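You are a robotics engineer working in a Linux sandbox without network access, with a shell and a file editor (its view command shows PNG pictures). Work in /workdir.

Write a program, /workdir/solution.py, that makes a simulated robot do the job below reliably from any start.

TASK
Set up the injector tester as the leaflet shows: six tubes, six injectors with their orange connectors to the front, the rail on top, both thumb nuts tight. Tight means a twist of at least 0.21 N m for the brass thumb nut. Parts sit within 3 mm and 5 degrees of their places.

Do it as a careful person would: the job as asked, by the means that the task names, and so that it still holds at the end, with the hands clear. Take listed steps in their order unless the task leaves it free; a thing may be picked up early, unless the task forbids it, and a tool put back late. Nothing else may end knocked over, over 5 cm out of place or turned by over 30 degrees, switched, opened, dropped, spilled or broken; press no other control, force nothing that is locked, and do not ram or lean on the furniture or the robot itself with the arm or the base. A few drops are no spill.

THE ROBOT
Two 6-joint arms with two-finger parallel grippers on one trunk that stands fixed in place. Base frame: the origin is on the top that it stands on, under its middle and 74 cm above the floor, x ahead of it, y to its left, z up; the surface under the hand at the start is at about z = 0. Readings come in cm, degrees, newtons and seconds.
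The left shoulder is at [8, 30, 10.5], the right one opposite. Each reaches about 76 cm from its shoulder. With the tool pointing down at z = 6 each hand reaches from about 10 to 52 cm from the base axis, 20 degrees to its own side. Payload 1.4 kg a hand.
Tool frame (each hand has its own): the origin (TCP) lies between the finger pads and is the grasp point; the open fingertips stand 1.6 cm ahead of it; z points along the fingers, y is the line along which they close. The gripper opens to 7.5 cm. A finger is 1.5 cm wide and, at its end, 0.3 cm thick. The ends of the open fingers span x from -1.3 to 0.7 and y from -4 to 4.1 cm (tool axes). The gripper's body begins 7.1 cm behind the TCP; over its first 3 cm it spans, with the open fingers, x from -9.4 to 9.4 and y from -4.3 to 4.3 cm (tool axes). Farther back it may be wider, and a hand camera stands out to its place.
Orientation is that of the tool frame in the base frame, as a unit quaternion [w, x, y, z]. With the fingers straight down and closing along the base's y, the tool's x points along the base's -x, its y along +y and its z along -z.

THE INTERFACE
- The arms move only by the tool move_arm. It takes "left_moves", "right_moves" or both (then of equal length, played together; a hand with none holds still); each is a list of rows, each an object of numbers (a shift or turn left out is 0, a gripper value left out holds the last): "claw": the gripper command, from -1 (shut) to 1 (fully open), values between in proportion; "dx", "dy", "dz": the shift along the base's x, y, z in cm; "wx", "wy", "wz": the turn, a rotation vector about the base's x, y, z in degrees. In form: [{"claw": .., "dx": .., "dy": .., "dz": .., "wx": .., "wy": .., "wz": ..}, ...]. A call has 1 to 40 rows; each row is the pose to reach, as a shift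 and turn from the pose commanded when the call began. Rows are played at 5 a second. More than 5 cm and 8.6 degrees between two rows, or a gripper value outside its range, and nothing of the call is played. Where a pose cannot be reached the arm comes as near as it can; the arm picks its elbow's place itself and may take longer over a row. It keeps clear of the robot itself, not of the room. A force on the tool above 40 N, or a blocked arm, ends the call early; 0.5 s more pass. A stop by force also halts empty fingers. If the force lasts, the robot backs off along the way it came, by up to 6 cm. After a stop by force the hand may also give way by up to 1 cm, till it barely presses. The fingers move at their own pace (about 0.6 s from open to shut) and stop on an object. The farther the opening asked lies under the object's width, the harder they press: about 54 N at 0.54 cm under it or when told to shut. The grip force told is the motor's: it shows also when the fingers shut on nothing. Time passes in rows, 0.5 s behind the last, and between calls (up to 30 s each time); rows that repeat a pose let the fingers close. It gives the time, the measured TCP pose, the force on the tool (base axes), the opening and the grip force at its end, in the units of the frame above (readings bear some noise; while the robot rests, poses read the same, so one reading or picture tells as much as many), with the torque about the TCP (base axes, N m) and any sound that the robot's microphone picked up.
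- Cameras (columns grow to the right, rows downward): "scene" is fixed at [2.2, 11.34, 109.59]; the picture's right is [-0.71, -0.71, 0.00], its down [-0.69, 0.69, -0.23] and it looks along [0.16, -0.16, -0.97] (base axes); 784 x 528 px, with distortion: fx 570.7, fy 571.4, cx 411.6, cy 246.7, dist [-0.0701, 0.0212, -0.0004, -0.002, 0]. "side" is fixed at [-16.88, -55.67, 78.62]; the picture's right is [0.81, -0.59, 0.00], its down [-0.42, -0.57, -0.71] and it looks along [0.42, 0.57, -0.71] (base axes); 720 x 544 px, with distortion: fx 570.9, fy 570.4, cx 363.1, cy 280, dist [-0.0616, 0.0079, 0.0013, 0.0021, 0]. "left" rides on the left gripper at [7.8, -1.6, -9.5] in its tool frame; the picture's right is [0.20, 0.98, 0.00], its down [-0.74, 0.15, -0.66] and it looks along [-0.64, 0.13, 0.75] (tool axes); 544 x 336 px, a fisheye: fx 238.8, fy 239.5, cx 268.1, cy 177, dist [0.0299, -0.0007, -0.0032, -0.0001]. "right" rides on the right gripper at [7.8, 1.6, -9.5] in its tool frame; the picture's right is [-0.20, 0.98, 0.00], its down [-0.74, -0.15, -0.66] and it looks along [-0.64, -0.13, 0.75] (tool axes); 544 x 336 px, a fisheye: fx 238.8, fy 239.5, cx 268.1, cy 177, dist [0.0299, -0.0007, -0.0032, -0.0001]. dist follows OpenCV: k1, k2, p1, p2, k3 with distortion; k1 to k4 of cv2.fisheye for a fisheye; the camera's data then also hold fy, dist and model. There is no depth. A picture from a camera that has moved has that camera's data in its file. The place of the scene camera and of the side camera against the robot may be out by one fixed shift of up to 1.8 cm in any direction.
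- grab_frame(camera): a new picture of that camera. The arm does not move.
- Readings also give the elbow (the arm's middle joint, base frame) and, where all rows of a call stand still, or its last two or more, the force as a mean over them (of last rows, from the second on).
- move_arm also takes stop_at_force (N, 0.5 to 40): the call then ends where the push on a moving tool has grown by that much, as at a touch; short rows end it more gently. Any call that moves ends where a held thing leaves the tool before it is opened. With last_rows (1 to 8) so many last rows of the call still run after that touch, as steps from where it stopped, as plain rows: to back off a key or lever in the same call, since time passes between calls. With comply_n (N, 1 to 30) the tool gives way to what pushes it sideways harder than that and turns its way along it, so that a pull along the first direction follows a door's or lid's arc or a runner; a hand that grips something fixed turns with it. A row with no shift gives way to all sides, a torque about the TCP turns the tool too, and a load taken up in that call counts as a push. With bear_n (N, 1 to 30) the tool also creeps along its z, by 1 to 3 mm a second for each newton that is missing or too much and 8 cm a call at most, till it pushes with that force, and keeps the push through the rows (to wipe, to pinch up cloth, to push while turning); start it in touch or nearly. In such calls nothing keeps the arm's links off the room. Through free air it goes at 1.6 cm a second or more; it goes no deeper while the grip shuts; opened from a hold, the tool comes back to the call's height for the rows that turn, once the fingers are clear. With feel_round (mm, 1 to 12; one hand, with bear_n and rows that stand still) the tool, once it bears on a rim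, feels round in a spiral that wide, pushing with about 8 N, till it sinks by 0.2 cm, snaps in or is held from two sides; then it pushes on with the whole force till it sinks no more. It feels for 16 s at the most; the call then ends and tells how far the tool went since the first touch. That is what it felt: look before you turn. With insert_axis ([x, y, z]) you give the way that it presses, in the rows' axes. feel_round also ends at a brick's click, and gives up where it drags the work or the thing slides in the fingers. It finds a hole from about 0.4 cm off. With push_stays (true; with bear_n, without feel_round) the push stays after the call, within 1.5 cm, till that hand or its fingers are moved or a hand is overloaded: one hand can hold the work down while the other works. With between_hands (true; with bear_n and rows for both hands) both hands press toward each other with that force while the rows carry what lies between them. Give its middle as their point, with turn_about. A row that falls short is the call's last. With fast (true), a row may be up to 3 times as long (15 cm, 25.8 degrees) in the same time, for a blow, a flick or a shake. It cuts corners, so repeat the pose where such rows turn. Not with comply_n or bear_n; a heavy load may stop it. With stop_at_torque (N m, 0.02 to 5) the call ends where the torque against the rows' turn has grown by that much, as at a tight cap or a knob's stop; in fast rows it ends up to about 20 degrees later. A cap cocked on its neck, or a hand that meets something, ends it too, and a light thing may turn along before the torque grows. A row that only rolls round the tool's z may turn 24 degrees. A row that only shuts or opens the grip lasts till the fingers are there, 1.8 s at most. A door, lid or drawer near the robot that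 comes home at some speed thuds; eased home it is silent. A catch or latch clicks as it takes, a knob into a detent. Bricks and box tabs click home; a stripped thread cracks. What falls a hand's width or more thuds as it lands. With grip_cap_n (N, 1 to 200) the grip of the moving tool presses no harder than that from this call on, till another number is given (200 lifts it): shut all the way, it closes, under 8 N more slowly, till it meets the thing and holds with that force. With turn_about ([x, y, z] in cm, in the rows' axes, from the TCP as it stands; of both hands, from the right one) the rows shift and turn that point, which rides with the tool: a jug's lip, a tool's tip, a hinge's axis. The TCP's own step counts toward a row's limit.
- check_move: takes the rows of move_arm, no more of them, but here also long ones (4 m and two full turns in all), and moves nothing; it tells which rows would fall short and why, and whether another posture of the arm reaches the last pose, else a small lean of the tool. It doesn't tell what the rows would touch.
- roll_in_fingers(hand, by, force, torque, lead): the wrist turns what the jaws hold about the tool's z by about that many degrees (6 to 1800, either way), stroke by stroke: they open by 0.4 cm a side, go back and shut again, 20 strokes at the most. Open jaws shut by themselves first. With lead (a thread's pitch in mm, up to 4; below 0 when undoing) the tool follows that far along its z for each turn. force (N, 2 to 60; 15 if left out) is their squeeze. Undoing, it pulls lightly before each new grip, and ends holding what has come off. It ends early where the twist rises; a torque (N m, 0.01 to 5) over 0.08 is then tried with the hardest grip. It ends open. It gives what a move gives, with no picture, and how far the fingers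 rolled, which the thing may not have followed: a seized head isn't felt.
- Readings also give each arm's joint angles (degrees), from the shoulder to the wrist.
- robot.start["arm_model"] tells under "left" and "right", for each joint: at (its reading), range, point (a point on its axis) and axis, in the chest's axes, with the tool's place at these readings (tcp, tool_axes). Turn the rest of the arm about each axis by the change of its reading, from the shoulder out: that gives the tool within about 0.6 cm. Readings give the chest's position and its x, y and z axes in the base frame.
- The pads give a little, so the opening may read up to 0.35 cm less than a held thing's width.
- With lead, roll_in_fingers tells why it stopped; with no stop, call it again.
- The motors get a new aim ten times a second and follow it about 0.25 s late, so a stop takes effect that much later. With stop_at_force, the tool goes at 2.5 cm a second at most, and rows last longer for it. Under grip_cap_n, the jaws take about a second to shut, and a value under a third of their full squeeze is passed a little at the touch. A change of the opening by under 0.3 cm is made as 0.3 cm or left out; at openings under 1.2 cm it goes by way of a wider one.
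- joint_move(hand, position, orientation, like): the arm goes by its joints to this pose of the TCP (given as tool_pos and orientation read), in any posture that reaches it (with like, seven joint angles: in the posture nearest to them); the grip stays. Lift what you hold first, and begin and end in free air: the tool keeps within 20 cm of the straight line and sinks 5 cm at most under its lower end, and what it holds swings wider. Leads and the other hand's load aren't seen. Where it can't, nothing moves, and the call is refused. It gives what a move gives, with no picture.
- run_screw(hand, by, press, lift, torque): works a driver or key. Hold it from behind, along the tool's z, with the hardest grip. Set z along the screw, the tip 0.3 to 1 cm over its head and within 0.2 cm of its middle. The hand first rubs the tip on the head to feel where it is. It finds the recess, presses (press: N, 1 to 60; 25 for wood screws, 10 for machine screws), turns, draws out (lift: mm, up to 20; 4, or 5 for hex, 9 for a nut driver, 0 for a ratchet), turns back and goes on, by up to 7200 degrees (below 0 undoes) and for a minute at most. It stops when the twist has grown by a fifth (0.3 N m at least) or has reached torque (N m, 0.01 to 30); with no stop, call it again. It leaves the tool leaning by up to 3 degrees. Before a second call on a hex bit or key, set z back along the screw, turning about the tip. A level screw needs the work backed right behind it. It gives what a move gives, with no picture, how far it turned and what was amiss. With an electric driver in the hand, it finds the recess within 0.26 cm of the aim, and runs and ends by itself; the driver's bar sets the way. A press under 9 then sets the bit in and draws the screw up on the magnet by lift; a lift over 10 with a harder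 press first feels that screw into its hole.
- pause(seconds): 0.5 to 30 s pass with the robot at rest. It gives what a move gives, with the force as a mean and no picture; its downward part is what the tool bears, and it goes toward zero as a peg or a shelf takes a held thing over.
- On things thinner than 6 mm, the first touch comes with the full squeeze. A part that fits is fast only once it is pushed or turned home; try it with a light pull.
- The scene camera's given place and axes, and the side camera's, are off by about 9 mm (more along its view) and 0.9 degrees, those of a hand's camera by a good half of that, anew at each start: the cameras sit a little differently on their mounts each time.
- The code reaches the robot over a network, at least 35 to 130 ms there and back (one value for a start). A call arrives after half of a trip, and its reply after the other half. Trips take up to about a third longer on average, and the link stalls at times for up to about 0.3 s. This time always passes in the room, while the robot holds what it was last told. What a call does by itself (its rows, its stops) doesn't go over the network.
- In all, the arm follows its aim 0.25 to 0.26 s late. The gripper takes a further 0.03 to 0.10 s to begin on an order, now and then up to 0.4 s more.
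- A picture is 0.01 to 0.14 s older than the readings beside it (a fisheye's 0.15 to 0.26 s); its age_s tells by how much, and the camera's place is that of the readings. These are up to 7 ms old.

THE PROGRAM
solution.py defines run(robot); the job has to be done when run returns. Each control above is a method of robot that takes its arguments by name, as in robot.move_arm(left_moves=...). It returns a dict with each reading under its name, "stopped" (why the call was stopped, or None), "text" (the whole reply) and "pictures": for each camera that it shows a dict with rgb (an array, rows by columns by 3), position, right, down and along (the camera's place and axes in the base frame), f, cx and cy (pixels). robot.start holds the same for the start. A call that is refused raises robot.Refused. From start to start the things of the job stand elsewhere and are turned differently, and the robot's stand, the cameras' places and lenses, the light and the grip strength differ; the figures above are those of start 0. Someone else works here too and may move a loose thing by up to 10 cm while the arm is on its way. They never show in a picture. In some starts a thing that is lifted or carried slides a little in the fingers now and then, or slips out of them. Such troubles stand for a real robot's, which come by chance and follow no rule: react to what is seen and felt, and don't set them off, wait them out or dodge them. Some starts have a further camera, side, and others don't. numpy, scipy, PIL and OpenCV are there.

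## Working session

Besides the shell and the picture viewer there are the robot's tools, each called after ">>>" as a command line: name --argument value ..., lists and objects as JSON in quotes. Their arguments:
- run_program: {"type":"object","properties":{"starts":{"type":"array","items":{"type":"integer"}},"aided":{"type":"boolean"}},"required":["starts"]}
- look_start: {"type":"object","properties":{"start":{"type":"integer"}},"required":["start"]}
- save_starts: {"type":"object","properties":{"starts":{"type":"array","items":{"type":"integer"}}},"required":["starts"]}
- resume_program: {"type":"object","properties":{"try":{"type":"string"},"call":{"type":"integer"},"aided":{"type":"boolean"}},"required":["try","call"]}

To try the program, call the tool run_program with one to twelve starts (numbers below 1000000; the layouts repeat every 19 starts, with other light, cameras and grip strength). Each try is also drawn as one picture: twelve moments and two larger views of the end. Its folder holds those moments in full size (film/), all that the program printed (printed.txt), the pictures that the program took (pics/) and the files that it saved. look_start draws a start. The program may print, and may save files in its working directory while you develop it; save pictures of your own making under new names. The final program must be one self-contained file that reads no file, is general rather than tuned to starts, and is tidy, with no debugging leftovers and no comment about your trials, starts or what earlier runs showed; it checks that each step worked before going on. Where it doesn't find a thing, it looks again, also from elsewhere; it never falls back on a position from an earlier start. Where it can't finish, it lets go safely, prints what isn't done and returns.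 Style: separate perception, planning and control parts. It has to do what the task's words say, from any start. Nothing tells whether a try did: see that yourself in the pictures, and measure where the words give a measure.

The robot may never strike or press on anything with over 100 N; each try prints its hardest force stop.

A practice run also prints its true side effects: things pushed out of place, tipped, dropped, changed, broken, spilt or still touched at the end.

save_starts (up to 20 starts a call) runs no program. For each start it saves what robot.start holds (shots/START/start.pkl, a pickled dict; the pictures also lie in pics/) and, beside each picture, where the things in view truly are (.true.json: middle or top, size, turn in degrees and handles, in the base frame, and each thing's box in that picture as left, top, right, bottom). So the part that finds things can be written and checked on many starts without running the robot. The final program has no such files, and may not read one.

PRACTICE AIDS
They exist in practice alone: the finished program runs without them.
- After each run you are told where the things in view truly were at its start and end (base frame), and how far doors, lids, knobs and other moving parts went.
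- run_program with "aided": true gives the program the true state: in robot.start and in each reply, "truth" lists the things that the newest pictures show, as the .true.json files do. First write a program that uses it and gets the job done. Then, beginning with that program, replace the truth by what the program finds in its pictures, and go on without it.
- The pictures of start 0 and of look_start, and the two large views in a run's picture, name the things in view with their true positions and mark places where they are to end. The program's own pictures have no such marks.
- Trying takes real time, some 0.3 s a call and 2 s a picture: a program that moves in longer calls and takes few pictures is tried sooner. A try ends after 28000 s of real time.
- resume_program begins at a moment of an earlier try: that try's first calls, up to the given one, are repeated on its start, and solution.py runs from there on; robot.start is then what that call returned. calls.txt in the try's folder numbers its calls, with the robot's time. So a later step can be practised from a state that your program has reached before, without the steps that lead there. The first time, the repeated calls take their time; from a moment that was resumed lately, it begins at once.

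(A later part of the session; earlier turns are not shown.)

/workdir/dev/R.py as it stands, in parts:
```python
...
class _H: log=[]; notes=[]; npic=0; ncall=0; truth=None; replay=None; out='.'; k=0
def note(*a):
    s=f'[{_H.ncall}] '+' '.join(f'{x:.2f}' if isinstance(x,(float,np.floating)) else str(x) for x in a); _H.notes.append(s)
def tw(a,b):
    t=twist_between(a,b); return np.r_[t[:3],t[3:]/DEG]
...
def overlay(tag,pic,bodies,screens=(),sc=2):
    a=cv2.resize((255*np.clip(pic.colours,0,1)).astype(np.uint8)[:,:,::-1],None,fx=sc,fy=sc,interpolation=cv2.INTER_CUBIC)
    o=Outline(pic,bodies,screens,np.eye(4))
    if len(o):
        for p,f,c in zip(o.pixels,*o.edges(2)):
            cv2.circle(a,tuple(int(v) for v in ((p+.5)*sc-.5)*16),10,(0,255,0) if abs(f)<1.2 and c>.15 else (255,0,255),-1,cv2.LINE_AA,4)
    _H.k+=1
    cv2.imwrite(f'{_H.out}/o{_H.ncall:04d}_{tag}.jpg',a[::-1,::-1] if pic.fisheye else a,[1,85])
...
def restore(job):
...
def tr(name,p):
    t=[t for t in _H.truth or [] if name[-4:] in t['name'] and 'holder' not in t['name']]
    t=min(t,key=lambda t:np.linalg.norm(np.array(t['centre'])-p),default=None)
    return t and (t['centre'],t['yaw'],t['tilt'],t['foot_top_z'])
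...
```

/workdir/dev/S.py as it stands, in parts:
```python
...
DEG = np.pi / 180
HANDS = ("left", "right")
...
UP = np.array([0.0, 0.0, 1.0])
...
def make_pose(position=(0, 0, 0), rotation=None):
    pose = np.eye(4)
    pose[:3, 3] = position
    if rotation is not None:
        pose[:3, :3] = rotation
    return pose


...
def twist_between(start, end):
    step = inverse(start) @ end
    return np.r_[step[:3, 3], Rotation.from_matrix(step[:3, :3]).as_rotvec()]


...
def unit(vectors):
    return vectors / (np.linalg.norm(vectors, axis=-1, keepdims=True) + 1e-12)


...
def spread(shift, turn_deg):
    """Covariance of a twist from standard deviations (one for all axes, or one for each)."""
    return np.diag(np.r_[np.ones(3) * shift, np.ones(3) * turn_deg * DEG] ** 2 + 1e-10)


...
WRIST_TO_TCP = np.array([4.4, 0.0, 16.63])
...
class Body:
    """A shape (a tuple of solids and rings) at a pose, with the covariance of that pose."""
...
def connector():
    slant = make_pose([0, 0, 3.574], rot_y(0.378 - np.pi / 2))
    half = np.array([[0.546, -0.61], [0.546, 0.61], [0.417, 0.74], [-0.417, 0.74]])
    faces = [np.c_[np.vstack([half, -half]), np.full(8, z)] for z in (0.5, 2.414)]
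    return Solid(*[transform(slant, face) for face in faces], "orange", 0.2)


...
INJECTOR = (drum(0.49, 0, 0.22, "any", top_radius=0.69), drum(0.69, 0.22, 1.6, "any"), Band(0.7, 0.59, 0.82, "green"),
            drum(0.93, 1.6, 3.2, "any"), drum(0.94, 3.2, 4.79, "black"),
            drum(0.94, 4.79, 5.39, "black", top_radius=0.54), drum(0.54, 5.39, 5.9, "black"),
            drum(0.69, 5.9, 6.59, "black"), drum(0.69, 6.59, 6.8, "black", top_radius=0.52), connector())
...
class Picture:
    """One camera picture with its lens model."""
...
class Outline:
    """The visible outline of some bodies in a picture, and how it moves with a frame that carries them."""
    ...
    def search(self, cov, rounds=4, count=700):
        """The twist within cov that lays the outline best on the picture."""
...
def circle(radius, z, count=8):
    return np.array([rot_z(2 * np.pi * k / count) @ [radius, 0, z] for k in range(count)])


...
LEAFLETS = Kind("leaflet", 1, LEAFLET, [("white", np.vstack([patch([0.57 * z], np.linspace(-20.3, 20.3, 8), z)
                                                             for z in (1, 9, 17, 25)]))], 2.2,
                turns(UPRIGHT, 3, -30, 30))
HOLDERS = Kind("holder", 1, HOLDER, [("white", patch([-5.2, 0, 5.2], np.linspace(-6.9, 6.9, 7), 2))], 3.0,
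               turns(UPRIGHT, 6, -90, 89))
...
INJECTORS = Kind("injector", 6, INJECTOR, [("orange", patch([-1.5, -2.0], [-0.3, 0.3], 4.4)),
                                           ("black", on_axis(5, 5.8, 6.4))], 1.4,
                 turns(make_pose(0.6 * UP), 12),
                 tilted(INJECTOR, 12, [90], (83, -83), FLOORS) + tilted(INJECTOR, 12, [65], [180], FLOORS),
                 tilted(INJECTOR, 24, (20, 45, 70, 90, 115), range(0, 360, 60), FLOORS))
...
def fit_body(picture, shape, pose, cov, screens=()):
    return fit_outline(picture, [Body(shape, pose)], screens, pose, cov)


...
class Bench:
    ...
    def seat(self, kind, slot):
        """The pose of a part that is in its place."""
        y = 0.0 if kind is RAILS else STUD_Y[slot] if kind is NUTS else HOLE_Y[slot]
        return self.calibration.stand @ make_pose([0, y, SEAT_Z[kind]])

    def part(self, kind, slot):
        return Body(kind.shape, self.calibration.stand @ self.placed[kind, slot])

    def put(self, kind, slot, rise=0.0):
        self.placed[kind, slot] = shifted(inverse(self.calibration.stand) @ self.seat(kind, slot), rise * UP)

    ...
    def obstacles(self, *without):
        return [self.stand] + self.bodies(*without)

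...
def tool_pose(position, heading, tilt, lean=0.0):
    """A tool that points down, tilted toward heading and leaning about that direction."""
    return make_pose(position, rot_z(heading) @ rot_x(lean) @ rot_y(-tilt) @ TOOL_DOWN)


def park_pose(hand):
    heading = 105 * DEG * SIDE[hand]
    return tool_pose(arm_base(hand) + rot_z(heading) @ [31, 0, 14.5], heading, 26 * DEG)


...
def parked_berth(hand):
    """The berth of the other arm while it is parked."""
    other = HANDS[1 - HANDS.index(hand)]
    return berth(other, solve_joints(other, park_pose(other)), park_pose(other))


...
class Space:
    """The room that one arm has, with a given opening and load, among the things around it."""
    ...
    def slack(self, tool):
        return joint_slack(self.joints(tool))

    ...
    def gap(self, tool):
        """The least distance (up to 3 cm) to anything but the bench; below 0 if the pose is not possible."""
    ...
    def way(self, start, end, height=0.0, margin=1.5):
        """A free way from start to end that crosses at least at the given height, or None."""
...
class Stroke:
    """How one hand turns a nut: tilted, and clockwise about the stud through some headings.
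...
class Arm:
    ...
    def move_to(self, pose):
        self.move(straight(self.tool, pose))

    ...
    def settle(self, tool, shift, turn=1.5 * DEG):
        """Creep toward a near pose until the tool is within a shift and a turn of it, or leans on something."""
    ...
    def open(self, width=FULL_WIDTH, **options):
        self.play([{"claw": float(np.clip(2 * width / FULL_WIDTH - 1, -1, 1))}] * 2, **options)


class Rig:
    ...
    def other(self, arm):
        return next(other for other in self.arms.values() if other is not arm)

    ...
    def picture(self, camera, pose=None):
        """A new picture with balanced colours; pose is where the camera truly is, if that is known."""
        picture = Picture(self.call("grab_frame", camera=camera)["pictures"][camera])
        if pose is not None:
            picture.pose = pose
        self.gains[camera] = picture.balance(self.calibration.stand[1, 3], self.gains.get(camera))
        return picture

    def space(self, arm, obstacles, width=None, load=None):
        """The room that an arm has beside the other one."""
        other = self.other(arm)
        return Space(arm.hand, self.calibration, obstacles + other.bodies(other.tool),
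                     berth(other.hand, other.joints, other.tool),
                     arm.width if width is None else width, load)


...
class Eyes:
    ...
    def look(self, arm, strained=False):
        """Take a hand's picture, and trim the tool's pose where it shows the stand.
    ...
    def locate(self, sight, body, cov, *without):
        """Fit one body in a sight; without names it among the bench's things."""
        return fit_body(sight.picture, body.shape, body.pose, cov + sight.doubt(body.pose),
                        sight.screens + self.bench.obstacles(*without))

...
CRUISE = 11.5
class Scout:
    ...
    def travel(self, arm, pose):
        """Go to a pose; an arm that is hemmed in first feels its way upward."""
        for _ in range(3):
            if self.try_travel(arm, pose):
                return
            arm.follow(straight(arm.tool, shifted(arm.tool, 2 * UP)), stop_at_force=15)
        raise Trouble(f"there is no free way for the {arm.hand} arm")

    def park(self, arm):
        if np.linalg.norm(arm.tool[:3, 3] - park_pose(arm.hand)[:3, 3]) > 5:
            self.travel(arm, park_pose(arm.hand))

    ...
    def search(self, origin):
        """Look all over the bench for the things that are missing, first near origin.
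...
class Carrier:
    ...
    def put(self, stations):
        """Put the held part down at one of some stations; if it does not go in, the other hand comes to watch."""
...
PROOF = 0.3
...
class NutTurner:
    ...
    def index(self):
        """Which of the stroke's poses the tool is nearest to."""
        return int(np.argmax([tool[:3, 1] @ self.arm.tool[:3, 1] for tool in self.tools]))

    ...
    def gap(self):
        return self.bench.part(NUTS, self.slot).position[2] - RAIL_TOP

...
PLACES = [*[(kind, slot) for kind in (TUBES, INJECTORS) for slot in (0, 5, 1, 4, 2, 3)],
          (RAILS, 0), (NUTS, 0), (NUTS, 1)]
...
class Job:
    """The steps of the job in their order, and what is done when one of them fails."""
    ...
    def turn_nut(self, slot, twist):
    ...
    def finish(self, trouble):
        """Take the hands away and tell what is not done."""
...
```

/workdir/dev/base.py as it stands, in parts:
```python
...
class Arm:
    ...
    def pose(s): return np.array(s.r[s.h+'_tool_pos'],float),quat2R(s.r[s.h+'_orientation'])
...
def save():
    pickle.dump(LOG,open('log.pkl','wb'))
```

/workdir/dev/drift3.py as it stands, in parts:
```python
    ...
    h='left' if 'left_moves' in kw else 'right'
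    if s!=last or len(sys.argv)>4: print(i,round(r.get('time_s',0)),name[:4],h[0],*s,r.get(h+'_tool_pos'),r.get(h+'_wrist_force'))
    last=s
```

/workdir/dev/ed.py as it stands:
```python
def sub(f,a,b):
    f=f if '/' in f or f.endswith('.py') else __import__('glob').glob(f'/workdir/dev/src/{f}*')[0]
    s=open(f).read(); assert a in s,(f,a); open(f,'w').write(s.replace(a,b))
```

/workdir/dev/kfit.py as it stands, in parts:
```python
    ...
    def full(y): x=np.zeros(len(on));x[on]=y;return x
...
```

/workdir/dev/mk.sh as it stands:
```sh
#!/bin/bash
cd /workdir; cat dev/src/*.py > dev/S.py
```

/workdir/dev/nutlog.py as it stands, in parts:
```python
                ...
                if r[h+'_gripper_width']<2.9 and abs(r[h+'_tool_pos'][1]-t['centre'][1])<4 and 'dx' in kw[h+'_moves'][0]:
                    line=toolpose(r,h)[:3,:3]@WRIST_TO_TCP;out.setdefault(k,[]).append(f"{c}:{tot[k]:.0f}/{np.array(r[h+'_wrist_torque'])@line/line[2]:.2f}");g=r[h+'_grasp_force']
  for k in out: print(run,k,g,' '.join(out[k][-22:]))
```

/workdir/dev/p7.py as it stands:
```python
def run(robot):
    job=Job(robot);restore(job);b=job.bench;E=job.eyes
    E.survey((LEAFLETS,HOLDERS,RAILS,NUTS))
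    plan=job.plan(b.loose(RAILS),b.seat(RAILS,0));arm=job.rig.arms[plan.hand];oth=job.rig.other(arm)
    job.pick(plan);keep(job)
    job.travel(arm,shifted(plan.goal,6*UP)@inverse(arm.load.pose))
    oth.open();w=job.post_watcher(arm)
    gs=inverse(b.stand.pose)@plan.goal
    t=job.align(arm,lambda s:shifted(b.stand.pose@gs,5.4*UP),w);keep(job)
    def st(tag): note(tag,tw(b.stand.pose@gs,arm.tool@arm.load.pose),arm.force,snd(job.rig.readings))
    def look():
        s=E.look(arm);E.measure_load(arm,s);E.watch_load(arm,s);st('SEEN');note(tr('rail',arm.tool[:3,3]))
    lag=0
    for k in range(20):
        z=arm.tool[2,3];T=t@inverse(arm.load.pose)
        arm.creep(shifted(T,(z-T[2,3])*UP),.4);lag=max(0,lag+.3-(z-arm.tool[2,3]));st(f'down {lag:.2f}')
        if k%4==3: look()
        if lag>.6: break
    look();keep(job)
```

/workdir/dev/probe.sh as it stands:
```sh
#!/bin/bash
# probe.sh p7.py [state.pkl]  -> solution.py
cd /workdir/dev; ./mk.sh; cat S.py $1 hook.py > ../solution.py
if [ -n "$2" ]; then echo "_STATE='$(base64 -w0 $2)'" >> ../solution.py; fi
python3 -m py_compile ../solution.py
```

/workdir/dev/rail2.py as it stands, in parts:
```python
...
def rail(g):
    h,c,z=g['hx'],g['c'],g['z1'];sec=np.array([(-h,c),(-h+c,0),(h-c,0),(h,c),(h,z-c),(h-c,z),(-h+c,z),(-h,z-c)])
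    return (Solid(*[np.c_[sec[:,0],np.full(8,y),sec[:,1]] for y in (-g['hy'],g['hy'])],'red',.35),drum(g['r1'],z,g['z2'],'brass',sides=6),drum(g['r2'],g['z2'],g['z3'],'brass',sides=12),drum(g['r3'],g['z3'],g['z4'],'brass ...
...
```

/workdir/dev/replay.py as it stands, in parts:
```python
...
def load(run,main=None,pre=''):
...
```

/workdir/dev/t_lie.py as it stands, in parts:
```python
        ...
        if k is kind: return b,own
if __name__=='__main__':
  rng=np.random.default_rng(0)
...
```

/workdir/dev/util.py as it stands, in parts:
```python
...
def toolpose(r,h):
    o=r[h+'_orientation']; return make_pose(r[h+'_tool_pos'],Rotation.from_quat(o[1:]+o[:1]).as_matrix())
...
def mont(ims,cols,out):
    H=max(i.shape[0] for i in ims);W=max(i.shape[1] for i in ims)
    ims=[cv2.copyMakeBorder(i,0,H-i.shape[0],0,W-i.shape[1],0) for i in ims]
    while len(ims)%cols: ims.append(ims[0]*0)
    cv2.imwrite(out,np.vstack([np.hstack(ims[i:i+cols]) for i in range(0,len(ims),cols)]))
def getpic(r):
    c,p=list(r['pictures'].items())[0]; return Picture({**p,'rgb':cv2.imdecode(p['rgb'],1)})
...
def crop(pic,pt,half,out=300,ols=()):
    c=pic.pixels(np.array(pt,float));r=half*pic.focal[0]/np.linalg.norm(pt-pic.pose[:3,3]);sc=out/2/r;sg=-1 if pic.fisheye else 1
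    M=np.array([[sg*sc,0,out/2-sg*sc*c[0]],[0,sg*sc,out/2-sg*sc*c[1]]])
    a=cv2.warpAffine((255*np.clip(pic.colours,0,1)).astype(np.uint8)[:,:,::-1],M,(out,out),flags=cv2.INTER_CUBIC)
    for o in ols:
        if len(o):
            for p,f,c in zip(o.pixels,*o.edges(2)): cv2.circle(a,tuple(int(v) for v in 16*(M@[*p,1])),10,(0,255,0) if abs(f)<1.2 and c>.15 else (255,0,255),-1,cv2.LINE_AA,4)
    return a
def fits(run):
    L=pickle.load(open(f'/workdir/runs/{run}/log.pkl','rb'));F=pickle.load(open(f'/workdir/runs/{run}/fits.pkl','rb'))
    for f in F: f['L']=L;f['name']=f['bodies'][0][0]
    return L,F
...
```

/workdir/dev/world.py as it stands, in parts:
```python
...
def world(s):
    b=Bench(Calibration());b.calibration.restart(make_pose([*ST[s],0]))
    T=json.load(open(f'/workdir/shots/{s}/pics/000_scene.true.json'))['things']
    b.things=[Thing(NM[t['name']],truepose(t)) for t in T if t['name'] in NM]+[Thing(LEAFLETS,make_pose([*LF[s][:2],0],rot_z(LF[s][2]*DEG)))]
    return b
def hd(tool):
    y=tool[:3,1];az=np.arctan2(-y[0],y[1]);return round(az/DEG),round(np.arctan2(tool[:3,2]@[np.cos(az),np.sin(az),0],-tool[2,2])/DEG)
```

```bash
cd /workdir/dev; cat util.py | head -40; cat > yawm.py <<'EOF'
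from util import *
import re,sys
rows=[]
for d in sorted(sum([glob.glob('../runs/'+a) for a in sys.argv[2:]],[])):
    n=open(d+'/notes.txt').read();r=re.search(r'\[(\d+)\] == PLAN rail',n)
    if not r: continue
    calls={int(x) for x in re.findall(r'\[(\d+)\] check (?:inj|rail)',n) if int(x)>int(r[1])}
    L=pickle.load(open(d+'/log.pkl','rb'));F=pickle.load(open(d+'/fits.pkl','rb'));pics={}
    for f in F:
        if f['call'] in calls and len(f['bodies'])==1 and f['bodies'][0][0]=='INJECTOR' and f['cov'][5,5]<(6*DEG)**2:
            c=f['call'];rep=L[c][2]
            if c not in pics:
                p=list(rep['pictures'].values())[0];P=Picture({**p,'rgb':cv2.imdecode(p['rgb'],1)});P.pose=f['pose'];P.colours=P.raw*np.float32(f['gain']);pics[c]=P
            P=pics[c];pose=f['frame'];T=[t for t in rep['truth'] if t['name']=='fuel injector' and abs(t['centre'][1]-pose[1,3])<1.5]
            if not T: continue
            m=fit_body(P,INJECTOR,pose,f['cov']+spread(0,np.array([0,0,10])),[Body(eval(s),p) for s,p in f['screens']])
            e=P.pose[:3,3]-pose[:3,3]-4*UP
            rows.append([int(d.split('start')[1]),c,T[0]['yaw']+90,twist_between(pose,m.pose)[5]/DEG,np.sqrt(m.cov[5,5])/DEG,m.quality,m.share,np.linalg.norm(e),np.arcsin(unit(e)[2])/DEG,np.arctan2(e[1],-e[0])/DEG])
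np.save(sys.argv[1],rows)
EOF
(python3 yawm.py /tmp/ya.npy '021_*' &) ; python3 yawm.py /tmp/yb.npy '022_*'; sleep 10; python3 - <<'EOF'
import numpy as np
R=np.vstack([np.load('/tmp/ya.npy'),np.load('/tmp/yb.npy')]);R=R[R[:,6]>.3];e=R[:,3]-R[:,2]
print(len(R))
for nm,c,b in(('sd',4,[0,1.5,2,2.5,3,4,20]),('q',5,[0,.5,.6,.7,.8,1.1]),('share',6,[.3,.45,.6,.8,1.1]),('dist',7,[0,18,22,26,30,60]),('elev',8,[-20,15,25,35,45,90]),('az',9,[0,10,25,40,60,180])):
    print(nm,' | '.join(f'<{hi}: n{k.sum()} rms{np.sqrt(np.mean(e[k]**2)):.1f} max{np.abs(e[k]).max():.0f}' for lo,hi in zip(b,b[1:]) if (k:=(abs(R[:,c])>=lo)&(abs(R[:,c])<hi)).any()))
EOF
```

```text
from S import *
import pickle,json,glob,time
np.set_printoptions(suppress=True,linewidth=170,precision=3)
def joints(r,h): return np.array(r[h+'_joint angles'])[[0,1,3,4,5,6]]*DEG
def toolpose(r,h):
    o=r[h+'_orientation']; return make_pose(r[h+'_tool_pos'],Rotation.from_quat(o[1:]+o[:1]).as_matrix())
def draw(pic,outs,sc=3,edges=True,gamma=1.0):
    a=(255*np.clip(pic.raw,0,1)**gamma).astype(np.uint8)[:,:,::-1]
    a=cv2.resize(a,None,fx=sc,fy=sc,interpolation=cv2.INTER_CUBIC)
    for o in outs:
        if not len(o): continue
        off,cl=o.edges(2)
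        for p,f,c in zip(o.pixels,off,cl):
            good=abs(f)<1.2 and c>0.15
            cv2.circle(a,tuple(int(v) for v in ((p+.5)*sc-.5)*16),16 if sc>1.5 else 8,(0,255,0) if good else (255,0,255),-1,cv2.LINE_AA,4)
    return a[::-1,::-1].copy() if pic.fisheye else a
def mont(ims,cols,out):
    H=max(i.shape[0] for i in ims);W=max(i.shape[1] for i in ims)
    ims=[cv2.copyMakeBorder(i,0,H-i.shape[0],0,W-i.shape[1],0) for i in ims]
    while len(ims)%cols: ims.append(ims[0]*0)
    cv2.imwrite(out,np.vstack([np.hstack(ims[i:i+cols]) for i in range(0,len(ims),cols)]))
def getpic(r):
    c,p=list(r['pictures'].items())[0]; return Picture({**p,'rgb':cv2.imdecode(p['rgb'],1)})
def views(run):
    L=pickle.load(open(f'/workdir/runs/{run}/log.pkl','rb'));V,stand=pickle.load(open(f'/workdir/runs/{run}/views.pkl','rb'));g={}
    for v in V:
        v['pic']=p=getpic(L[v['call']][2]);v['truth']=L[0][2]['truth'];v['stand']=stand;v['run']=run
        if 'h' in v: p.pose=v['tool']@v['mount']
        g[v.get('h')]=v['gain']=p.balance(stand[1,3],g.get(v.get('h')))
    return V
def crop(pic,pt,half,out=300,ols=()):
    c=pic.pixels(np.array(pt,float));r=half*pic.focal[0]/np.linalg.norm(pt-pic.pose[:3,3]);sc=out/2/r;sg=-1 if pic.fisheye else 1
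    M=np.array([[sg*sc,0,out/2-sg*sc*c[0]],[0,sg*sc,out/2-sg*sc*c[1]]])
    a=cv2.warpAffine((255*np.clip(pic.colours,0,1)).astype(np.uint8)[:,:,::-1],M,(out,out),flags=cv2.INTER_CUBIC)
    for o in ols:
        if len(o):
            for p,f,c in zip(o.pixels,*o.edges(2)): cv2.circle(a,tuple(int(v) for v in 16*(M@[*p,1])),10,(0,255,0) if abs(f)<1.2 and c>.15 else (255,0,255),-1,cv2.LINE_AA,4)
    return a
def fits(run):
    L=pickle.load(open(f'/workdir/runs/{run}/log.pkl','rb'));F=pickle.load(open(f'/workdir/runs/{run}/fits.pkl','rb'))
125
sd <1.5: n9 rms0.9 max2 | <2: n31 rms1.8 max4 | <2.5: n24 rms2.3 max4 | <3: n13 rms2.9 max5 | <4: n17 rms2.7 max5 | <20: n31 rms2.9 max7
q <0.6: n8 rms2.4 max4 | <0.7: n32 rms2.6 max5 | <0.8: n49 rms2.4 max7 | <1.1: n36 rms2.2 max5
share <0.45: n67 rms2.7 max7 | <0.6: n58 rms2.0 max4
dist <18: n1 rms2.0 max2 | <22: n50 rms1.8 max4 | <26: n35 rms2.6 max7 | <30: n22 rms2.8 max5 | <60: n17 rms3.0 max6
elev <15: n87 rms2.6 max7 | <25: n36 rms2.0 max4 | <35: n2 rms1.1 max1
az <10: n30 rms1.6 max4 | <25: n33 rms2.3 max4 | <40: n28 rms2.3 max5 | <60: n33 rms2.9 max6 | <180: n1 rms6.8 max7
```

```bash
cd /workdir/dev; python3 - <<'EOF'
import numpy as np
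R=np.vstack([np.load('/tmp/ya.npy'),np.load('/tmp/yb.npy')]);R=R[R[:,6]>.3];e=R[:,3]-R[:,2]
b=[-90,-40,-25,-10,0,10,25,40,90]
print(' | '.join(f'<{hi}: n{k.sum()} {e[k].mean():.1f}+-{e[k].std():.1f}' for lo,hi in zip(b,b[1:]) if (k:=(R[:,9]>=lo)&(R[:,9]<hi)).any()))
from util import *
L=pickle.load(open('../runs/022_start39/log.pkl','rb'));F=pickle.load(open('../runs/022_start39/fits.pkl','rb'));ims=[]
for f in F:
    if 574<f['call']<588 and len(f['bodies'])==1 and f['bodies'][0][0]=='INJECTOR' and f['cov'][5,5]<(6*DEG)**2:
        P=getpic(L[f['call']][2]);P.pose=f['pose'];P.colours=P.raw*np.float32(f['gain']);o=Outline(P,[Body(INJECTOR,f['frame'])],[Body(eval(s),p) for s,p in f['screens']],np.eye(4))
        if o.share>.4: ims.append(crop(P,f['frame'][:3,3]+[-.5,0,3.3],3.6,260,[o]))
mont(ims[:3]+ims[-1:],4,'../v/y1.png')
EOF
```

```text
<-40: n3 -3.5+-2.5 | <-25: n4 1.7+-1.8 | <-10: n9 2.0+-0.9 | <0: n15 1.1+-0.8 | <10: n15 -1.4+-1.0 | <25: n24 -1.9+-1.3 | <40: n24 -1.5+-1.8 | <90: n31 0.9+-2.8
```

View /workdir/v/y1.png

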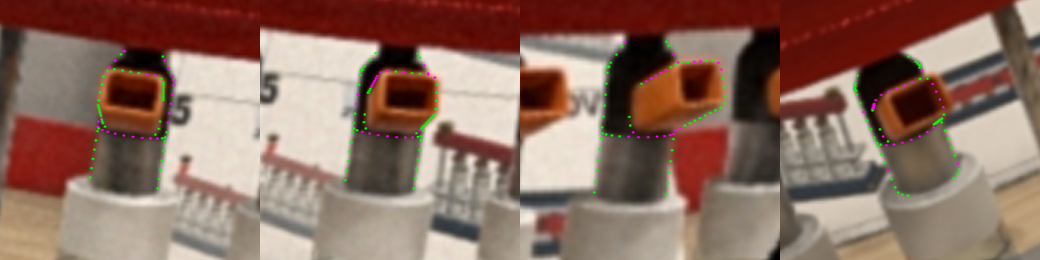

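```bash
cd /workdir/dev; python3 - <<'EOF'
from ed import sub
sub('62','''                yield Stroke(space.hand, tilt, headings)
''','''                yield Stroke(space.hand, tilt, headings)


# Tool poses in an injector's frame with the fingertips beside its connector. The flatter ones get farther
# under the rail.
PINCHES = [tool_pose([x, 0, z], 0, tilt * DEG) @ make_pose([0, 0, -1.6])
           for tilt, x, z in ((75, -1.2, 3.9), (67, -1.35, 3.9), (60, -1.55, 3.9), (52, -1.75, 3.8), (45, -2.0, 3.7))]
PINCH_BACK = make_pose([0, 0, -2.5])
PINCH_WIDTH = 3.6


def plan_pinch(spaces, injector):
    """The hand that can best pinch the connector of an injector at a pose and its tool pose, or None."""
    for tool in [injector @ pinch for pinch in PINCHES]:
        free = [space for space in spaces if min(space.slack(tool), space.slack(tool @ PINCH_BACK)) > 4
                and space.gap(tool) > 0.15 and space.gap(tool @ PINCH_BACK) > 0.8]
        if free:
            return max(free, key=lambda space: space.slack(tool)).hand, tool
    return None
''')
EOF
./mk.sh; cat > t_pinch.py <<'EOF'
from world import *
for s in (0,1,2,9,13,14,18):
    b=world(s);b.things=[t for t in b.things if t.kind in(LEAFLETS,HOLDERS)]
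    for k,slot in PLACES: b.put(k,slot)
    out=[]
    for slot in range(6):
        sp=[Space(h,b.calibration,b.obstacles((INJECTORS,slot)),parked_berth(h),PINCH_WIDTH) for h in HANDS]
        p=plan_pinch(sp,b.seat(INJECTORS,slot))
        if p: S_=sp[HANDS.index(p[0])];w=S_.way(park_pose(p[0]),p[1]@PINCH_BACK,CRUISE)
        out.append(p and f'{p[0][0]}{hd(p[1])[1]}/s{S_.slack(p[1]):.0f}/g{S_.gap(p[1]):.2f}/{w and len(w)}')
    print(s,*out)
EOF
python3 t_pinch.py
```

```text
0 l75/s26/g0.54/80 l75/s23/g0.53/82 l75/s20/g0.53/86 r75/s20/g0.53/86 r75/s23/g0.53/82 r75/s26/g0.53/80
1 l67/s30/g0.46/76 l75/s26/g0.53/81 l75/s22/g0.53/85 l75/s20/g0.53/86 r75/s19/g0.53/86 r75/s21/g0.53/82
2 l75/s22/g0.54/82 l75/s20/g0.53/86 r75/s20/g0.53/86 r75/s23/g0.53/85 r75/s27/g0.53/80 r67/s30/g0.45/75
9 l52/s37/g0.44/32 l52/s36/g0.44/41 l52/s36/g0.44/54 l60/s31/g0.45/67 l67/s29/g0.46/75 l75/s26/g0.31/80
13 r60/s14/g0.45/97 r45/s16/g0.48/85 None l60/s15/g0.45/100 r52/s18/g0.44/113 r45/s16/g0.48/86
14 l75/s16/g0.54/88 r67/s28/g0.45/75 r60/s31/g0.45/66 r52/s36/g0.44/53 r52/s36/g0.44/40 r52/s37/g0.44/31
18 l52/s34/g0.44/20 None None l45/s33/g0.48/61 l60/s33/g0.45/78 l75/s16/g0.44/96
```

```bash
cd /workdir/dev; python3 - <<'EOF'
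from ed import sub
sub('62','''    """The hand that can best pinch the connector of an injector at a pose and its tool pose, or None."""
    for tool in [injector @ pinch for pinch in PINCHES]:
''','''    """The best hand and pinch for the connector of an injector at a pose, or None."""
    for pinch in PINCHES:
        tool = injector @ pinch
''')
sub('62','space.slack(tool)).hand, tool','space.slack(tool)).hand, pinch')
EOF
cat > p14.py <<'EOF'

def yaws(): return [int(t['yaw']+90) for t in sorted([t for t in _H.truth if t['name']=='fuel injector'],key=lambda t:-t['centre'][1])]
def run(robot):
    job=Job(robot);restore(job);rig,bench,eyes,scout=job.rig,job.bench,job.eyes,job.scout
    def spin(arm,slot,tag,strained=False):
        s=eyes.look(arm,strained);p=bench.part(INJECTORS,slot);m=eyes.locate(s,p,spread(.05,np.array([.5,.5,10])),(INJECTORS,slot))
        note('SPIN',slot,tag,twist_between(p.pose,m.pose)[5]/DEG,np.sqrt(m.cov[5,5])/DEG,m.quality,m.share,'true',(tr('injector',p.position+[-.7,0,3.4]) or [0,0])[1]+90)
        overlay('spin',s.picture,bench.obstacles(),s.screens)
    for slot in range(6):
        hand,pinch=plan_pinch([Space(h,rig.calibration,bench.obstacles((INJECTORS,slot)),parked_berth(h),PINCH_WIDTH) for h in HANDS],bench.seat(INJECTORS,slot))
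        arm=rig.arms[hand];scout.park(rig.other(arm));scout.travel(arm,bench.seat(INJECTORS,slot)@pinch@PINCH_BACK);arm.open(PINCH_WIDTH)
        spin(arm,slot,'back');arm.move_to(bench.seat(INJECTORS,slot)@pinch);spin(arm,slot,'at')
        for k in range(2):
            arm.settle(bench.seat(INJECTORS,slot)@pinch,.07);e=tw(bench.seat(INJECTORS,slot)@pinch,arm.tool)
            arm.open(0);note('SHUT',arm.width,arm.force,e);arm.open(PINCH_WIDTH);spin(arm,slot,'after')
        arm.move_to(arm.tool@PINCH_BACK)
    scout.park(arm)
    for k in range(4): robot.pause(seconds=30);rig.picture('scene');note('WAIT',yaws())
    job.turn_nut(0,PROOF);job.turn_nut(1,PROOF);job.finish(None)
EOF
ls ../runs/022_start41/state* | tail -3; ./probe.sh p14.py ../runs/022_start41/state0979.pkl; tail -4 ../runs/022_start41/calls.txt | cut -c1-100
```

```text
../runs/022_start41/state0908.pkl
../runs/022_start41/state0946.pkl
../runs/022_start41/state0979.pkl
1001 2567.0 s grab_frame
1002 2569.1 s move_arm
1003 2577.6 s move_arm
1004 2581.9 s move_arm
```

>>> resume_program --try "022_start41" --call 1002 --aided true

```text
start 41: the program ran to its end; ended at 3034 s after 174 calls; force stops 0; side effects: none; picture: runs/023_start41/film.png
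truly, at the start (base frame, cm): measuring tube middle [24.3, 28.7, 5.0], turned -56.0 degrees; fuel injector middle [15.1, -16.1, 4.0], turned -75.0 degrees; measuring tube middle [28.6, 35.4, 5.0], turned -104.0 degrees; fuel injector middle [16.3, -21.0, 4.0], turned -75.0 degrees; measuring tube middle [17.0, 42.8, 5.0], turned -31.0 degrees; fuel injector middle [17.6, -25.8, 4.0], turned -75.0 degrees; measuring tube middle [40.8, 34.3, 5.0], turned -87.0 degrees; fuel injector middle [21.4, -14.5, 4.0], turned -75.0 degrees; measuring tube middle [49.0, 34.3, 5.0], turned -66.0 degrees; fuel injector middle [22.6, -19.3, 4.0], turned -75.0 degrees; measuring tube middle [38.7, 41.6, 5.0], turned 8.0 degrees; fuel injector middle [23.9, -24.2, 4.0], turned -75.0 degrees; red fuel rail middle [44.1, 8.9, 2.1], turned -105.0 degrees; brass thumb nut middle [47.9, 28.9, 1.0], turned -90.0 degrees; brass thumb nut middle [33.2, -19.5, 1.0], turned -66.0 degrees; injector holder middle [20.0, -20.0, 1.1], turned -75.0 degrees
truly, at the end (base frame, cm): measuring tube middle [31.5, 2.7, 7.0], turned -86.0 degrees; fuel injector middle [30.7, -1.9, 13.8], turned -90.0 degrees; measuring tube middle [31.5, 16.5, 7.0], turned 176.0 degrees; fuel injector middle [30.7, -6.5, 13.8], turned -89.0 degrees; measuring tube middle [31.5, -1.9, 7.0], turned -131.0 degrees; fuel injector middle [30.7, 7.3, 13.8], turned -90.0 degrees; measuring tube middle [31.5, 11.9, 7.0], turned -168.0 degrees; fuel injector middle [30.8, 2.7, 13.8], turned -90.0 degrees; measuring tube middle [31.5, -6.5, 7.0], turned 174.0 degrees; fuel injector middle [30.8, 16.5, 13.8], turned -90.0 degrees; measuring tube middle [31.5, 7.3, 7.0], turned -40.0 degrees; fuel injector middle [30.8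, 11.9, 13.8], turned -89.0 degrees; red fuel rail middle [31.5, 5.0, 18.0], turned -90.0 degrees; brass thumb nut middle [31.5, 20.2, 19.5], turned -115.0 degrees; brass thumb nut middle [31.5, -10.2, 19.5], turned 57.0 degrees
Not done: the thumb nuts are not both proved tight (None).
 [174] calls 174 real 430.22 in calls 399.66
```

```bash
cd /workdir/runs/023_start41; grep -E 'SPIN|SHUT|WAIT|twists' notes.txt | sed 's/^\[[0-9]*\] //; s/SPIN //; s/  */ /g; s/0\././g; s/(\[.*//' | tr '\n' ';' | sed 's/;\([0-5] back\)/\n\1/g; s/;WAIT/\nWAIT/'
```

```text
0 back -1.35 1.53 .63 .43 true .00;0 at -1.07 1.40 .78 .43 true .00;SHUT 1.39 [ .7 -4.1 -.3] [ .03 -.01 -. -.33 -.04 .11];0 after -1.19 1.36 .75 .42 true .00;SHUT 1.39 [-.3 5.7 .2] [ .05 -.05 .02 .01 .25 -.32];0 after -1.18 1.31 .86 .43 true .00
1 back -.18 1.45 .77 .42 true .00;1 at -.43 1.24 .89 .43 true .00;SHUT 1.41 [-1.5 -.4 .1] [ .02 . -.01 .06 -.1 -.05];1 after 1.61 1.19 .85 .44 true 1.00;SHUT 1.41 [ .8 -.2 -.3] [ .02 -.04 -.03 .14 -.05 .02];1 after 1.61 1.23 .84 .44 true 1.00
2 back 5.00 1.22 .63 .46 true 5.00;2 at 5.23 1.12 .76 .46 true 5.00;SHUT 1.41 [-.7 -1. 2. ] [-.04 -.02 .01 .14 .14 -.28];2 after 1.76 1.44 .80 .44 true 2.00;SHUT 1.39 [ .2 -2.4 .6] [ .02 -.05 .02 -.06 -.02 -.04];2 after .75 1.29 .82 .43 true .00
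3 back 11.05 1.69 .74 .43 true 14.00;3 at 11.96 1.58 .72 .43 true 14.00;SHUT 1.41 [ .2 -.7 .6] [ .11 .01 .04 .08 .25 -.2 ];3 after -.17 1.44 .73 .43 true 1.00;SHUT 1.41 [ . -.5 -.7] [-.08 -.01 .02 -.11 .21 .09];3 after -.93 1.31 .77 .42 true 1.00
4 back -1.75 1.48 .68 .43 true .00;4 at -1.95 1.37 .70 .43 true .00;SHUT 1.41 [ 1.1 -1.3 .2] [ .07 -.02 .01 -.33 .23 -.15];4 after -.45 1.29 .73 .43 true 1.00;SHUT 1.41 [-.1 -2. -.9] [ .08 -.03 .05 -.11 .23 -.14];4 after -.70 1.28 .74 .43 true .00
5 back -4.45 1.14 .76 .45 true -4.00;5 at -4.43 1.31 .69 .45 true -4.00;SHUT 1.41 [-.6 -.4 .5] [ .06 -.01 .01 -.1 .08 -.13];5 after -.56 1.30 .77 .43 true 1.00;SHUT 1.41 [ .1 .2 -.2] [ .01 -.01 .01 -. .09 -.18];5 after .01 1.33 .77 .43 true 1.00
WAIT [0, 1, 0, 1, 0, 1];WAIT [0, 1, 0, 1, 0, 1];WAIT [0, 1, 0, 1, 0, 1];WAIT [0, 1, 0, 1, 0, 1];twists .02 [. .27 .13 .58 .51] ;twists .01 [. .22 .18 .24 .23 .24 .3 .27 .22 .25 .27 .28 .36 .37] ;
```

```bash
cd /workdir/dev; cat > nutplot.py <<'EOF'
from util import *
import re,sys
im=np.full((400,900,3),255,np.uint8);X=lambda a:int(450+a*1.1);Y=lambda t:int(350-t*450)
for a in range(-400,401,100): cv2.line(im,(X(a),0),(X(a),400),(220,)*3);cv2.putText(im,str(a),(X(a)-15,392),0,.4,(0,0,0))
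for t in(0,.21,.4,.6): cv2.line(im,(0,Y(t)),(900,Y(t)),(200,)*3);cv2.putText(im,str(t),(2,Y(t)-2),0,.4,(0,0,0))
out=[]
for d in sorted(sum([glob.glob('../runs/'+a) for a in sys.argv[1:]],[])):
    if 'twists' not in open(d+'/notes.txt').read(): continue
    L=pickle.load(open(d+'/log.pkl','rb'));tr={0:[],1:[]}
    yc=[t for _,_,r,_ in L for t in r.get('truth') or [] if t['name'][-4:]=='rail'][-1]['centre'][1]
    for name,kw,r,_ in L:
        for t in r.get('truth') or []:
            if t['name'][-3:]=='nut' and 19<t['centre'][2]<20.05 and abs(abs(t['centre'][1]-yc)-15.2)<.2:
                tq=np.nan
                for h in HANDS:
                    if h+'_moves' in kw and r[h+'_grasp_force']>20 and abs(r[h+'_tool_pos'][1]-t['centre'][1])<3 and 'wz' in kw[h+'_moves'][0]:
                        line=toolpose(r,h)[:3,:3]@WRIST_TO_TCP;tq=np.array(r[h+'_wrist_torque'])@line/line[2]
                tr[int(t['centre'][1]<yc)].append((t['yaw'],t['centre'][2],tq))
    s=d[8:].replace('start','')
    for k in(0,1):
        A=np.array(tr[k]);dy=(-np.diff(A[:,0])+30)%360-30;ang=np.r_[0,np.cumsum(dy)]
        lo=(A[:,1]-.05+ang*.125/360)[-150:].max();hi=(A[:,1]+.05+ang*.125/360)[-150:].min();past=ang-((lo+hi)/2-19.55)*360/.125
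        ok=~np.isnan(A[:,2]);P=[(X(a),Y(t)) for a,t in zip(past[ok],A[ok,2])]
        for p in P: cv2.circle(im,p,1,[(255,0,0),(0,0,255)][k],-1)
        cv2.circle(im,P[-1],4,[(255,0,0),(0,0,255)][k],1);s+=f' {past[-1]:.0f}'
    out.append(s)
print(' | '.join(out));cv2.imwrite('../v/nut.png',im)
EOF
python3 nutplot.py '020_*' '021_*' '022_*'
```

```text
020_1 25 75 | 020_10 5 57 | 020_2 74 -0 | 020_4 93 -22 | 020_5 65 -35 | 020_6 61 6 | 020_7 57 47 | 020_8 29 53 | 021_22 14 50 | 021_24 -82 60 | 021_28 8 57 | 021_30 98 -115 | 021_31 43 53 | 021_32 15 53 | 021_33 43 53 | 021_34 77 37 | 021_35 17 53 | 021_36 101 -127 | 021_37 50 56 | 021_57 8 48 | 022_39 187 -23 | 022_41 62 -43 | 022_44 15 51 | 022_45 79 -32 | 022_47 14 53 | 022_49 85 -113 | 022_51 13 46 | 022_52 4 56
```

View /workdir/v/nut.png

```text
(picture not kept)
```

```bash
cd /workdir/dev; cat > nutseq.py <<'EOF'
from util import *
import sys
def seq(d):
    L=pickle.load(open(d+'/log.pkl','rb'));rows=[];ang={};
    yc=[t for _,_,r,_ in L for t in r.get('truth') or [] if t['name'][-4:]=='rail'][-1]['centre'][1]
    for i,(name,kw,r,_) in enumerate(L):
        for t in r.get('truth') or []:
            if t['name'][-3:]=='nut' and 19<t['centre'][2]<20.35 and abs(abs(t['centre'][1]-yc)-15.2)<.2:
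                k=int(t['centre'][1]<yc);a,y=ang.get(k,(0,t['yaw']));a+=(y-t['yaw']+30)%360-30;ang[k]=a,t['yaw'];tq=np.nan;F=[0]*3;T=[0]*3
                for h in HANDS:
                    if h+'_moves' in kw and r[h+'_grasp_force']>20 and abs(r[h+'_tool_pos'][1]-t['centre'][1])<3 and 'wz' in kw[h+'_moves'][0]:
                        line=toolpose(r,h)[:3,:3]@WRIST_TO_TCP;T=r[h+'_wrist_torque'];tq=np.array(T)@line/line[2];F=r[h+'_wrist_force']
                rows.append((i,k,a,t['centre'][2],tq,*F,*T))
    return np.array(rows)
if __name__=='__main__':
    ims=[]
    for n in sys.argv[1:]:
        A=seq('../runs/'+n.replace('_','_start'));im=np.full((200,480,3),255,np.uint8);X=lambda a:int((a-1750)*1.);Y=lambda t:int(175-t*220)
        for a in range(1800,2300,100): cv2.line(im,(X(a),0),(X(a),200),(220,)*3);cv2.putText(im,str(a),(X(a)-15,196),0,.35,(0,0,0))
        for t in(0,.21,.5): cv2.line(im,(0,Y(t)),(480,Y(t)),(200,)*3)
        cv2.putText(im,n,(5,14),0,.45,(0,0,0));B=A[~np.isnan(A[:,4])]
        for p,q in zip(B,B[1:]):
            c=[(255,0,0),(0,0,255)][int(q[1])]
            if q[0]-p[0]==1: cv2.line(im,(X(p[2]),Y(p[4])),(X(q[2]),Y(q[4])),c,1,cv2.LINE_AA)
            else: cv2.circle(im,(X(q[2]),Y(q[4])),2+2*int(p[1]!=q[1]),c,1)
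        ims.append(im)
    mont(ims,2,'../v/nut.png')
EOF
python3 nutseq.py 021_35 021_30 022_39 021_31 021_24 022_41; python3 - <<'EOF'
from nutseq import *
o=[]
for d in sorted(glob.glob('../runs/02[012]_*')):
    if 'twists' in open(d+'/notes.txt').read():
        A=seq(d);o.append(d[9:].replace('start','')+' %d %d'%tuple(A[A[:,1]==k][-1,2]-2000 for k in(0,1)))
print('|'.join(o))
EOF
```

```text
20_1 174 138|20_10 160 121|20_2 218 68|20_4 237 36|20_5 214 32|20_6 204 91|20_7 202 115|20_8 185 115|21_22 168 115|21_24 149 125|21_28 160 125|21_30 243 -52|21_31 193 115|21_32 171 114|21_33 198 118|21_34 224 98|21_35 173 119|21_36 248 -60|21_37 199 117|21_57 164 115|22_39 236 46|22_41 205 31|22_44 173 113|22_45 233 45|22_47 172 118|22_49 235 -50|22_51 168 111|22_52 160 120
```

View /workdir/v/nut.png

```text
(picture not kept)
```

```bash
cd /workdir/dev; python3 - <<'EOF'
from nutseq import *
o=[]
for d in sorted(glob.glob('../runs/02[012]_*')):
    if 'twists' in open(d+'/notes.txt').read():
        A=seq(d);B=A[~np.isnan(A[:,4])];ph=np.split(B,np.where(np.diff(B[:,1]))[0]+1);s=d[9:].replace('start','')
        for p in ph[1:]:
            z=p[:,2]-(2150,2063)[int(p[0,1])]
            s+=f" {'LR'[int(p[0,1])]}{z[-1]:.0f}"+(f"({z[-1]-z[-2]:.0f},{100*p[-1,4]:.0f})" if p is not ph[1] else '')
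        o.append(s)
print('\n'.join(a+' | '+b for a,b in zip(o[::2],o[1::2])))
EOF
```

```text
20_1 R-161 L25(5,50) R75(4,52) L24(0,37) | 20_10 R58 L10(0,54) R58(0,57) L10(0,66)
20_2 R-34 L57(4,38) R5(5,45) L68(4,61) | 20_4 R-61 L86(3,44) R-27(4,45) L87(1,67)
20_5 R-93 L63(2,58) R-31(4,49) L64(0,73) | 20_6 R-168 L54(3,57) R28(3,44) L54(0,44)
20_7 R-174 L51(3,67) R52(3,52) L52(0,62) | 20_8 R52 L20(4,44) R52(0,63) L35(3,51)
21_22 R52 L18(0,67) R52(0,60) L18(0,74) | 21_24 R62 L-9(4,45) R62(0,73) L-1(5,48)
21_28 R62 L10(0,52) R62(0,55) L10(0,53) | 21_30 R-200 L93(4,42) R-115(5,44) L93(0,48)
21_31 R52 L43(0,59) R52(0,65) L43(0,58) | 21_32 R51 L13(5,57) R51(0,60) L20(1,51)
21_33 R55 L48(0,62) R55(0,67) L48(0,62) | 21_34 R35 L63(5,42) R35(0,50) L74(4,55)
21_35 R56 L12(4,44) R56(0,53) L23(3,60) | 21_36 R-224 L98(4,37) R-123(4,47) L98(0,50)
21_37 R54 L49(0,58) R54(0,65) L49(0,58) | 21_57 R52 L8(4,46) R52(0,39) L14(0,41)
22_39 R-48 L85(5,56) R-17(3,47) L86(0,68) | 22_41 R-143 L55(0,55) R-32(4,38) L55(0,59)
22_44 R51 L10(5,53) R50(0,67) L23(4,56) | 22_45 R-47 L82(3,57) R-18(4,58) L83(1,56)
22_47 R55 L17(5,58) R55(0,74) L22(4,53) | 22_49 R-180 L84(3,37) R-113(4,50) L85(0,60)
22_51 R48 L13(5,57) R48(0,40) L18(3,49) | 22_52 R57 L10(0,61) R57(0,51) L10(0,66)
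```

```bash
cd /workdir/dev
grep -l -i crack ../runs/0*/log.pkl | head; python3 - <<'EOF'
from nutseq import *
for d in ['014_start10','015_start10','015_start12','016_start9','016_start2']:
    try: A=seq('../runs/'+d)
    except Exception as e: print(d,e);continue
    if not len(A): continue
    B=A[~np.isnan(A[:,4])];B=B[B[:,3]<19.65]
    print(d,' '.join(f"{'LR'[int(r[1])]}{r[2]:.0f}/{r[3]*10-190:.0f}/{100*r[4]:.0f}" for r in B[::max(1,len(B)//22)]))
EOF
```

```text
../runs/020_start4/log.pkl
014_start10 R2375/4/12 R2380/4/27 R2385/4/27 R2388/4/27 R2393/4/31 R2398/4/30 R2401/4/30 R2402/4/17 R2402/4/13 R2403/4/12 R2405/4/27 R2412/4/29 R2419/4/31 R2424/4/39 R2427/4/24 R2433/4/25 R2438/4/42 R2444/4/53 R2448/4/48
015_start12 L1921/6/3 L2041/6/13 L2163/5/11 R1785/6/18 R1903/6/11 R1914/6/1 R1927/6/-1 R1938/6/4 R1950/6/6 R1962/6/3 R1973/6/0 R1986/6/-3 R1997/6/-0 R2009/6/3 R2021/6/13 R2025/6/9 R2037/6/4 R2049/6/-0 R2061/6/-6 R2072/5/3 R2085/5/-1 R2096/5/6 R2109/5/5 R2119/5/34 R2122/5/40 L2166/5/48 L2166/5/26 L2166/5/46 L2167/5/52 R2130/5/52 R2134/5/50
016_start9 L1910/6/14 R1788/6/13 R1909/6/1 R2028/6/8 R2121/5/-12 R2127/5/57 R2127/5/55 L1919/6/5 L1932/6/11 L1944/6/17 L1956/6/14 L1968/6/15 L1980/6/8 L1993/6/10 L2004/6/17 L2017/6/14 L2029/6/17 L2032/6/21 L2044/6/6 L2055/6/16 L2068/6/11 L2080/6/21 L2092/6/20 L2104/6/15 L2116/6/10 L2128/6/16 L2140/6/17 L2152/6/22 L2156/6/22 L2166/6/22 L2175/5/51 L2175/5/61
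016_start2 L1914/6/-0 L2034/6/6 R1892/6/27 R2012/6/21 R2023/6/12 R2036/6/4 R2049/6/10 R2062/6/12 R2075/5/5 R2086/5/7 R2099/5/5 R2110/5/13 R2117/5/11 R2127/5/31 R2136/5/40 R2140/5/38 R2140/5/41 R2145/5/49 R2145/5/28 R2146/5/49 R2146/5/12 R2146/5/47 R2146/5/17 R2147/5/52 R2147/5/9 R2147/5/52 R2147/5/10 R2148/5/52 R2148/5/9 R2148/5/60 R2148/5/49 R2148/5/14 R2148/5/35 R2148/5/50 L2043/6/27 L2055/6/37 L2059/6/36 L2063/6/33 L2067/6/43 L2071/6/47 R2148/5/13 R2149/5/52 R2149/5/47
```

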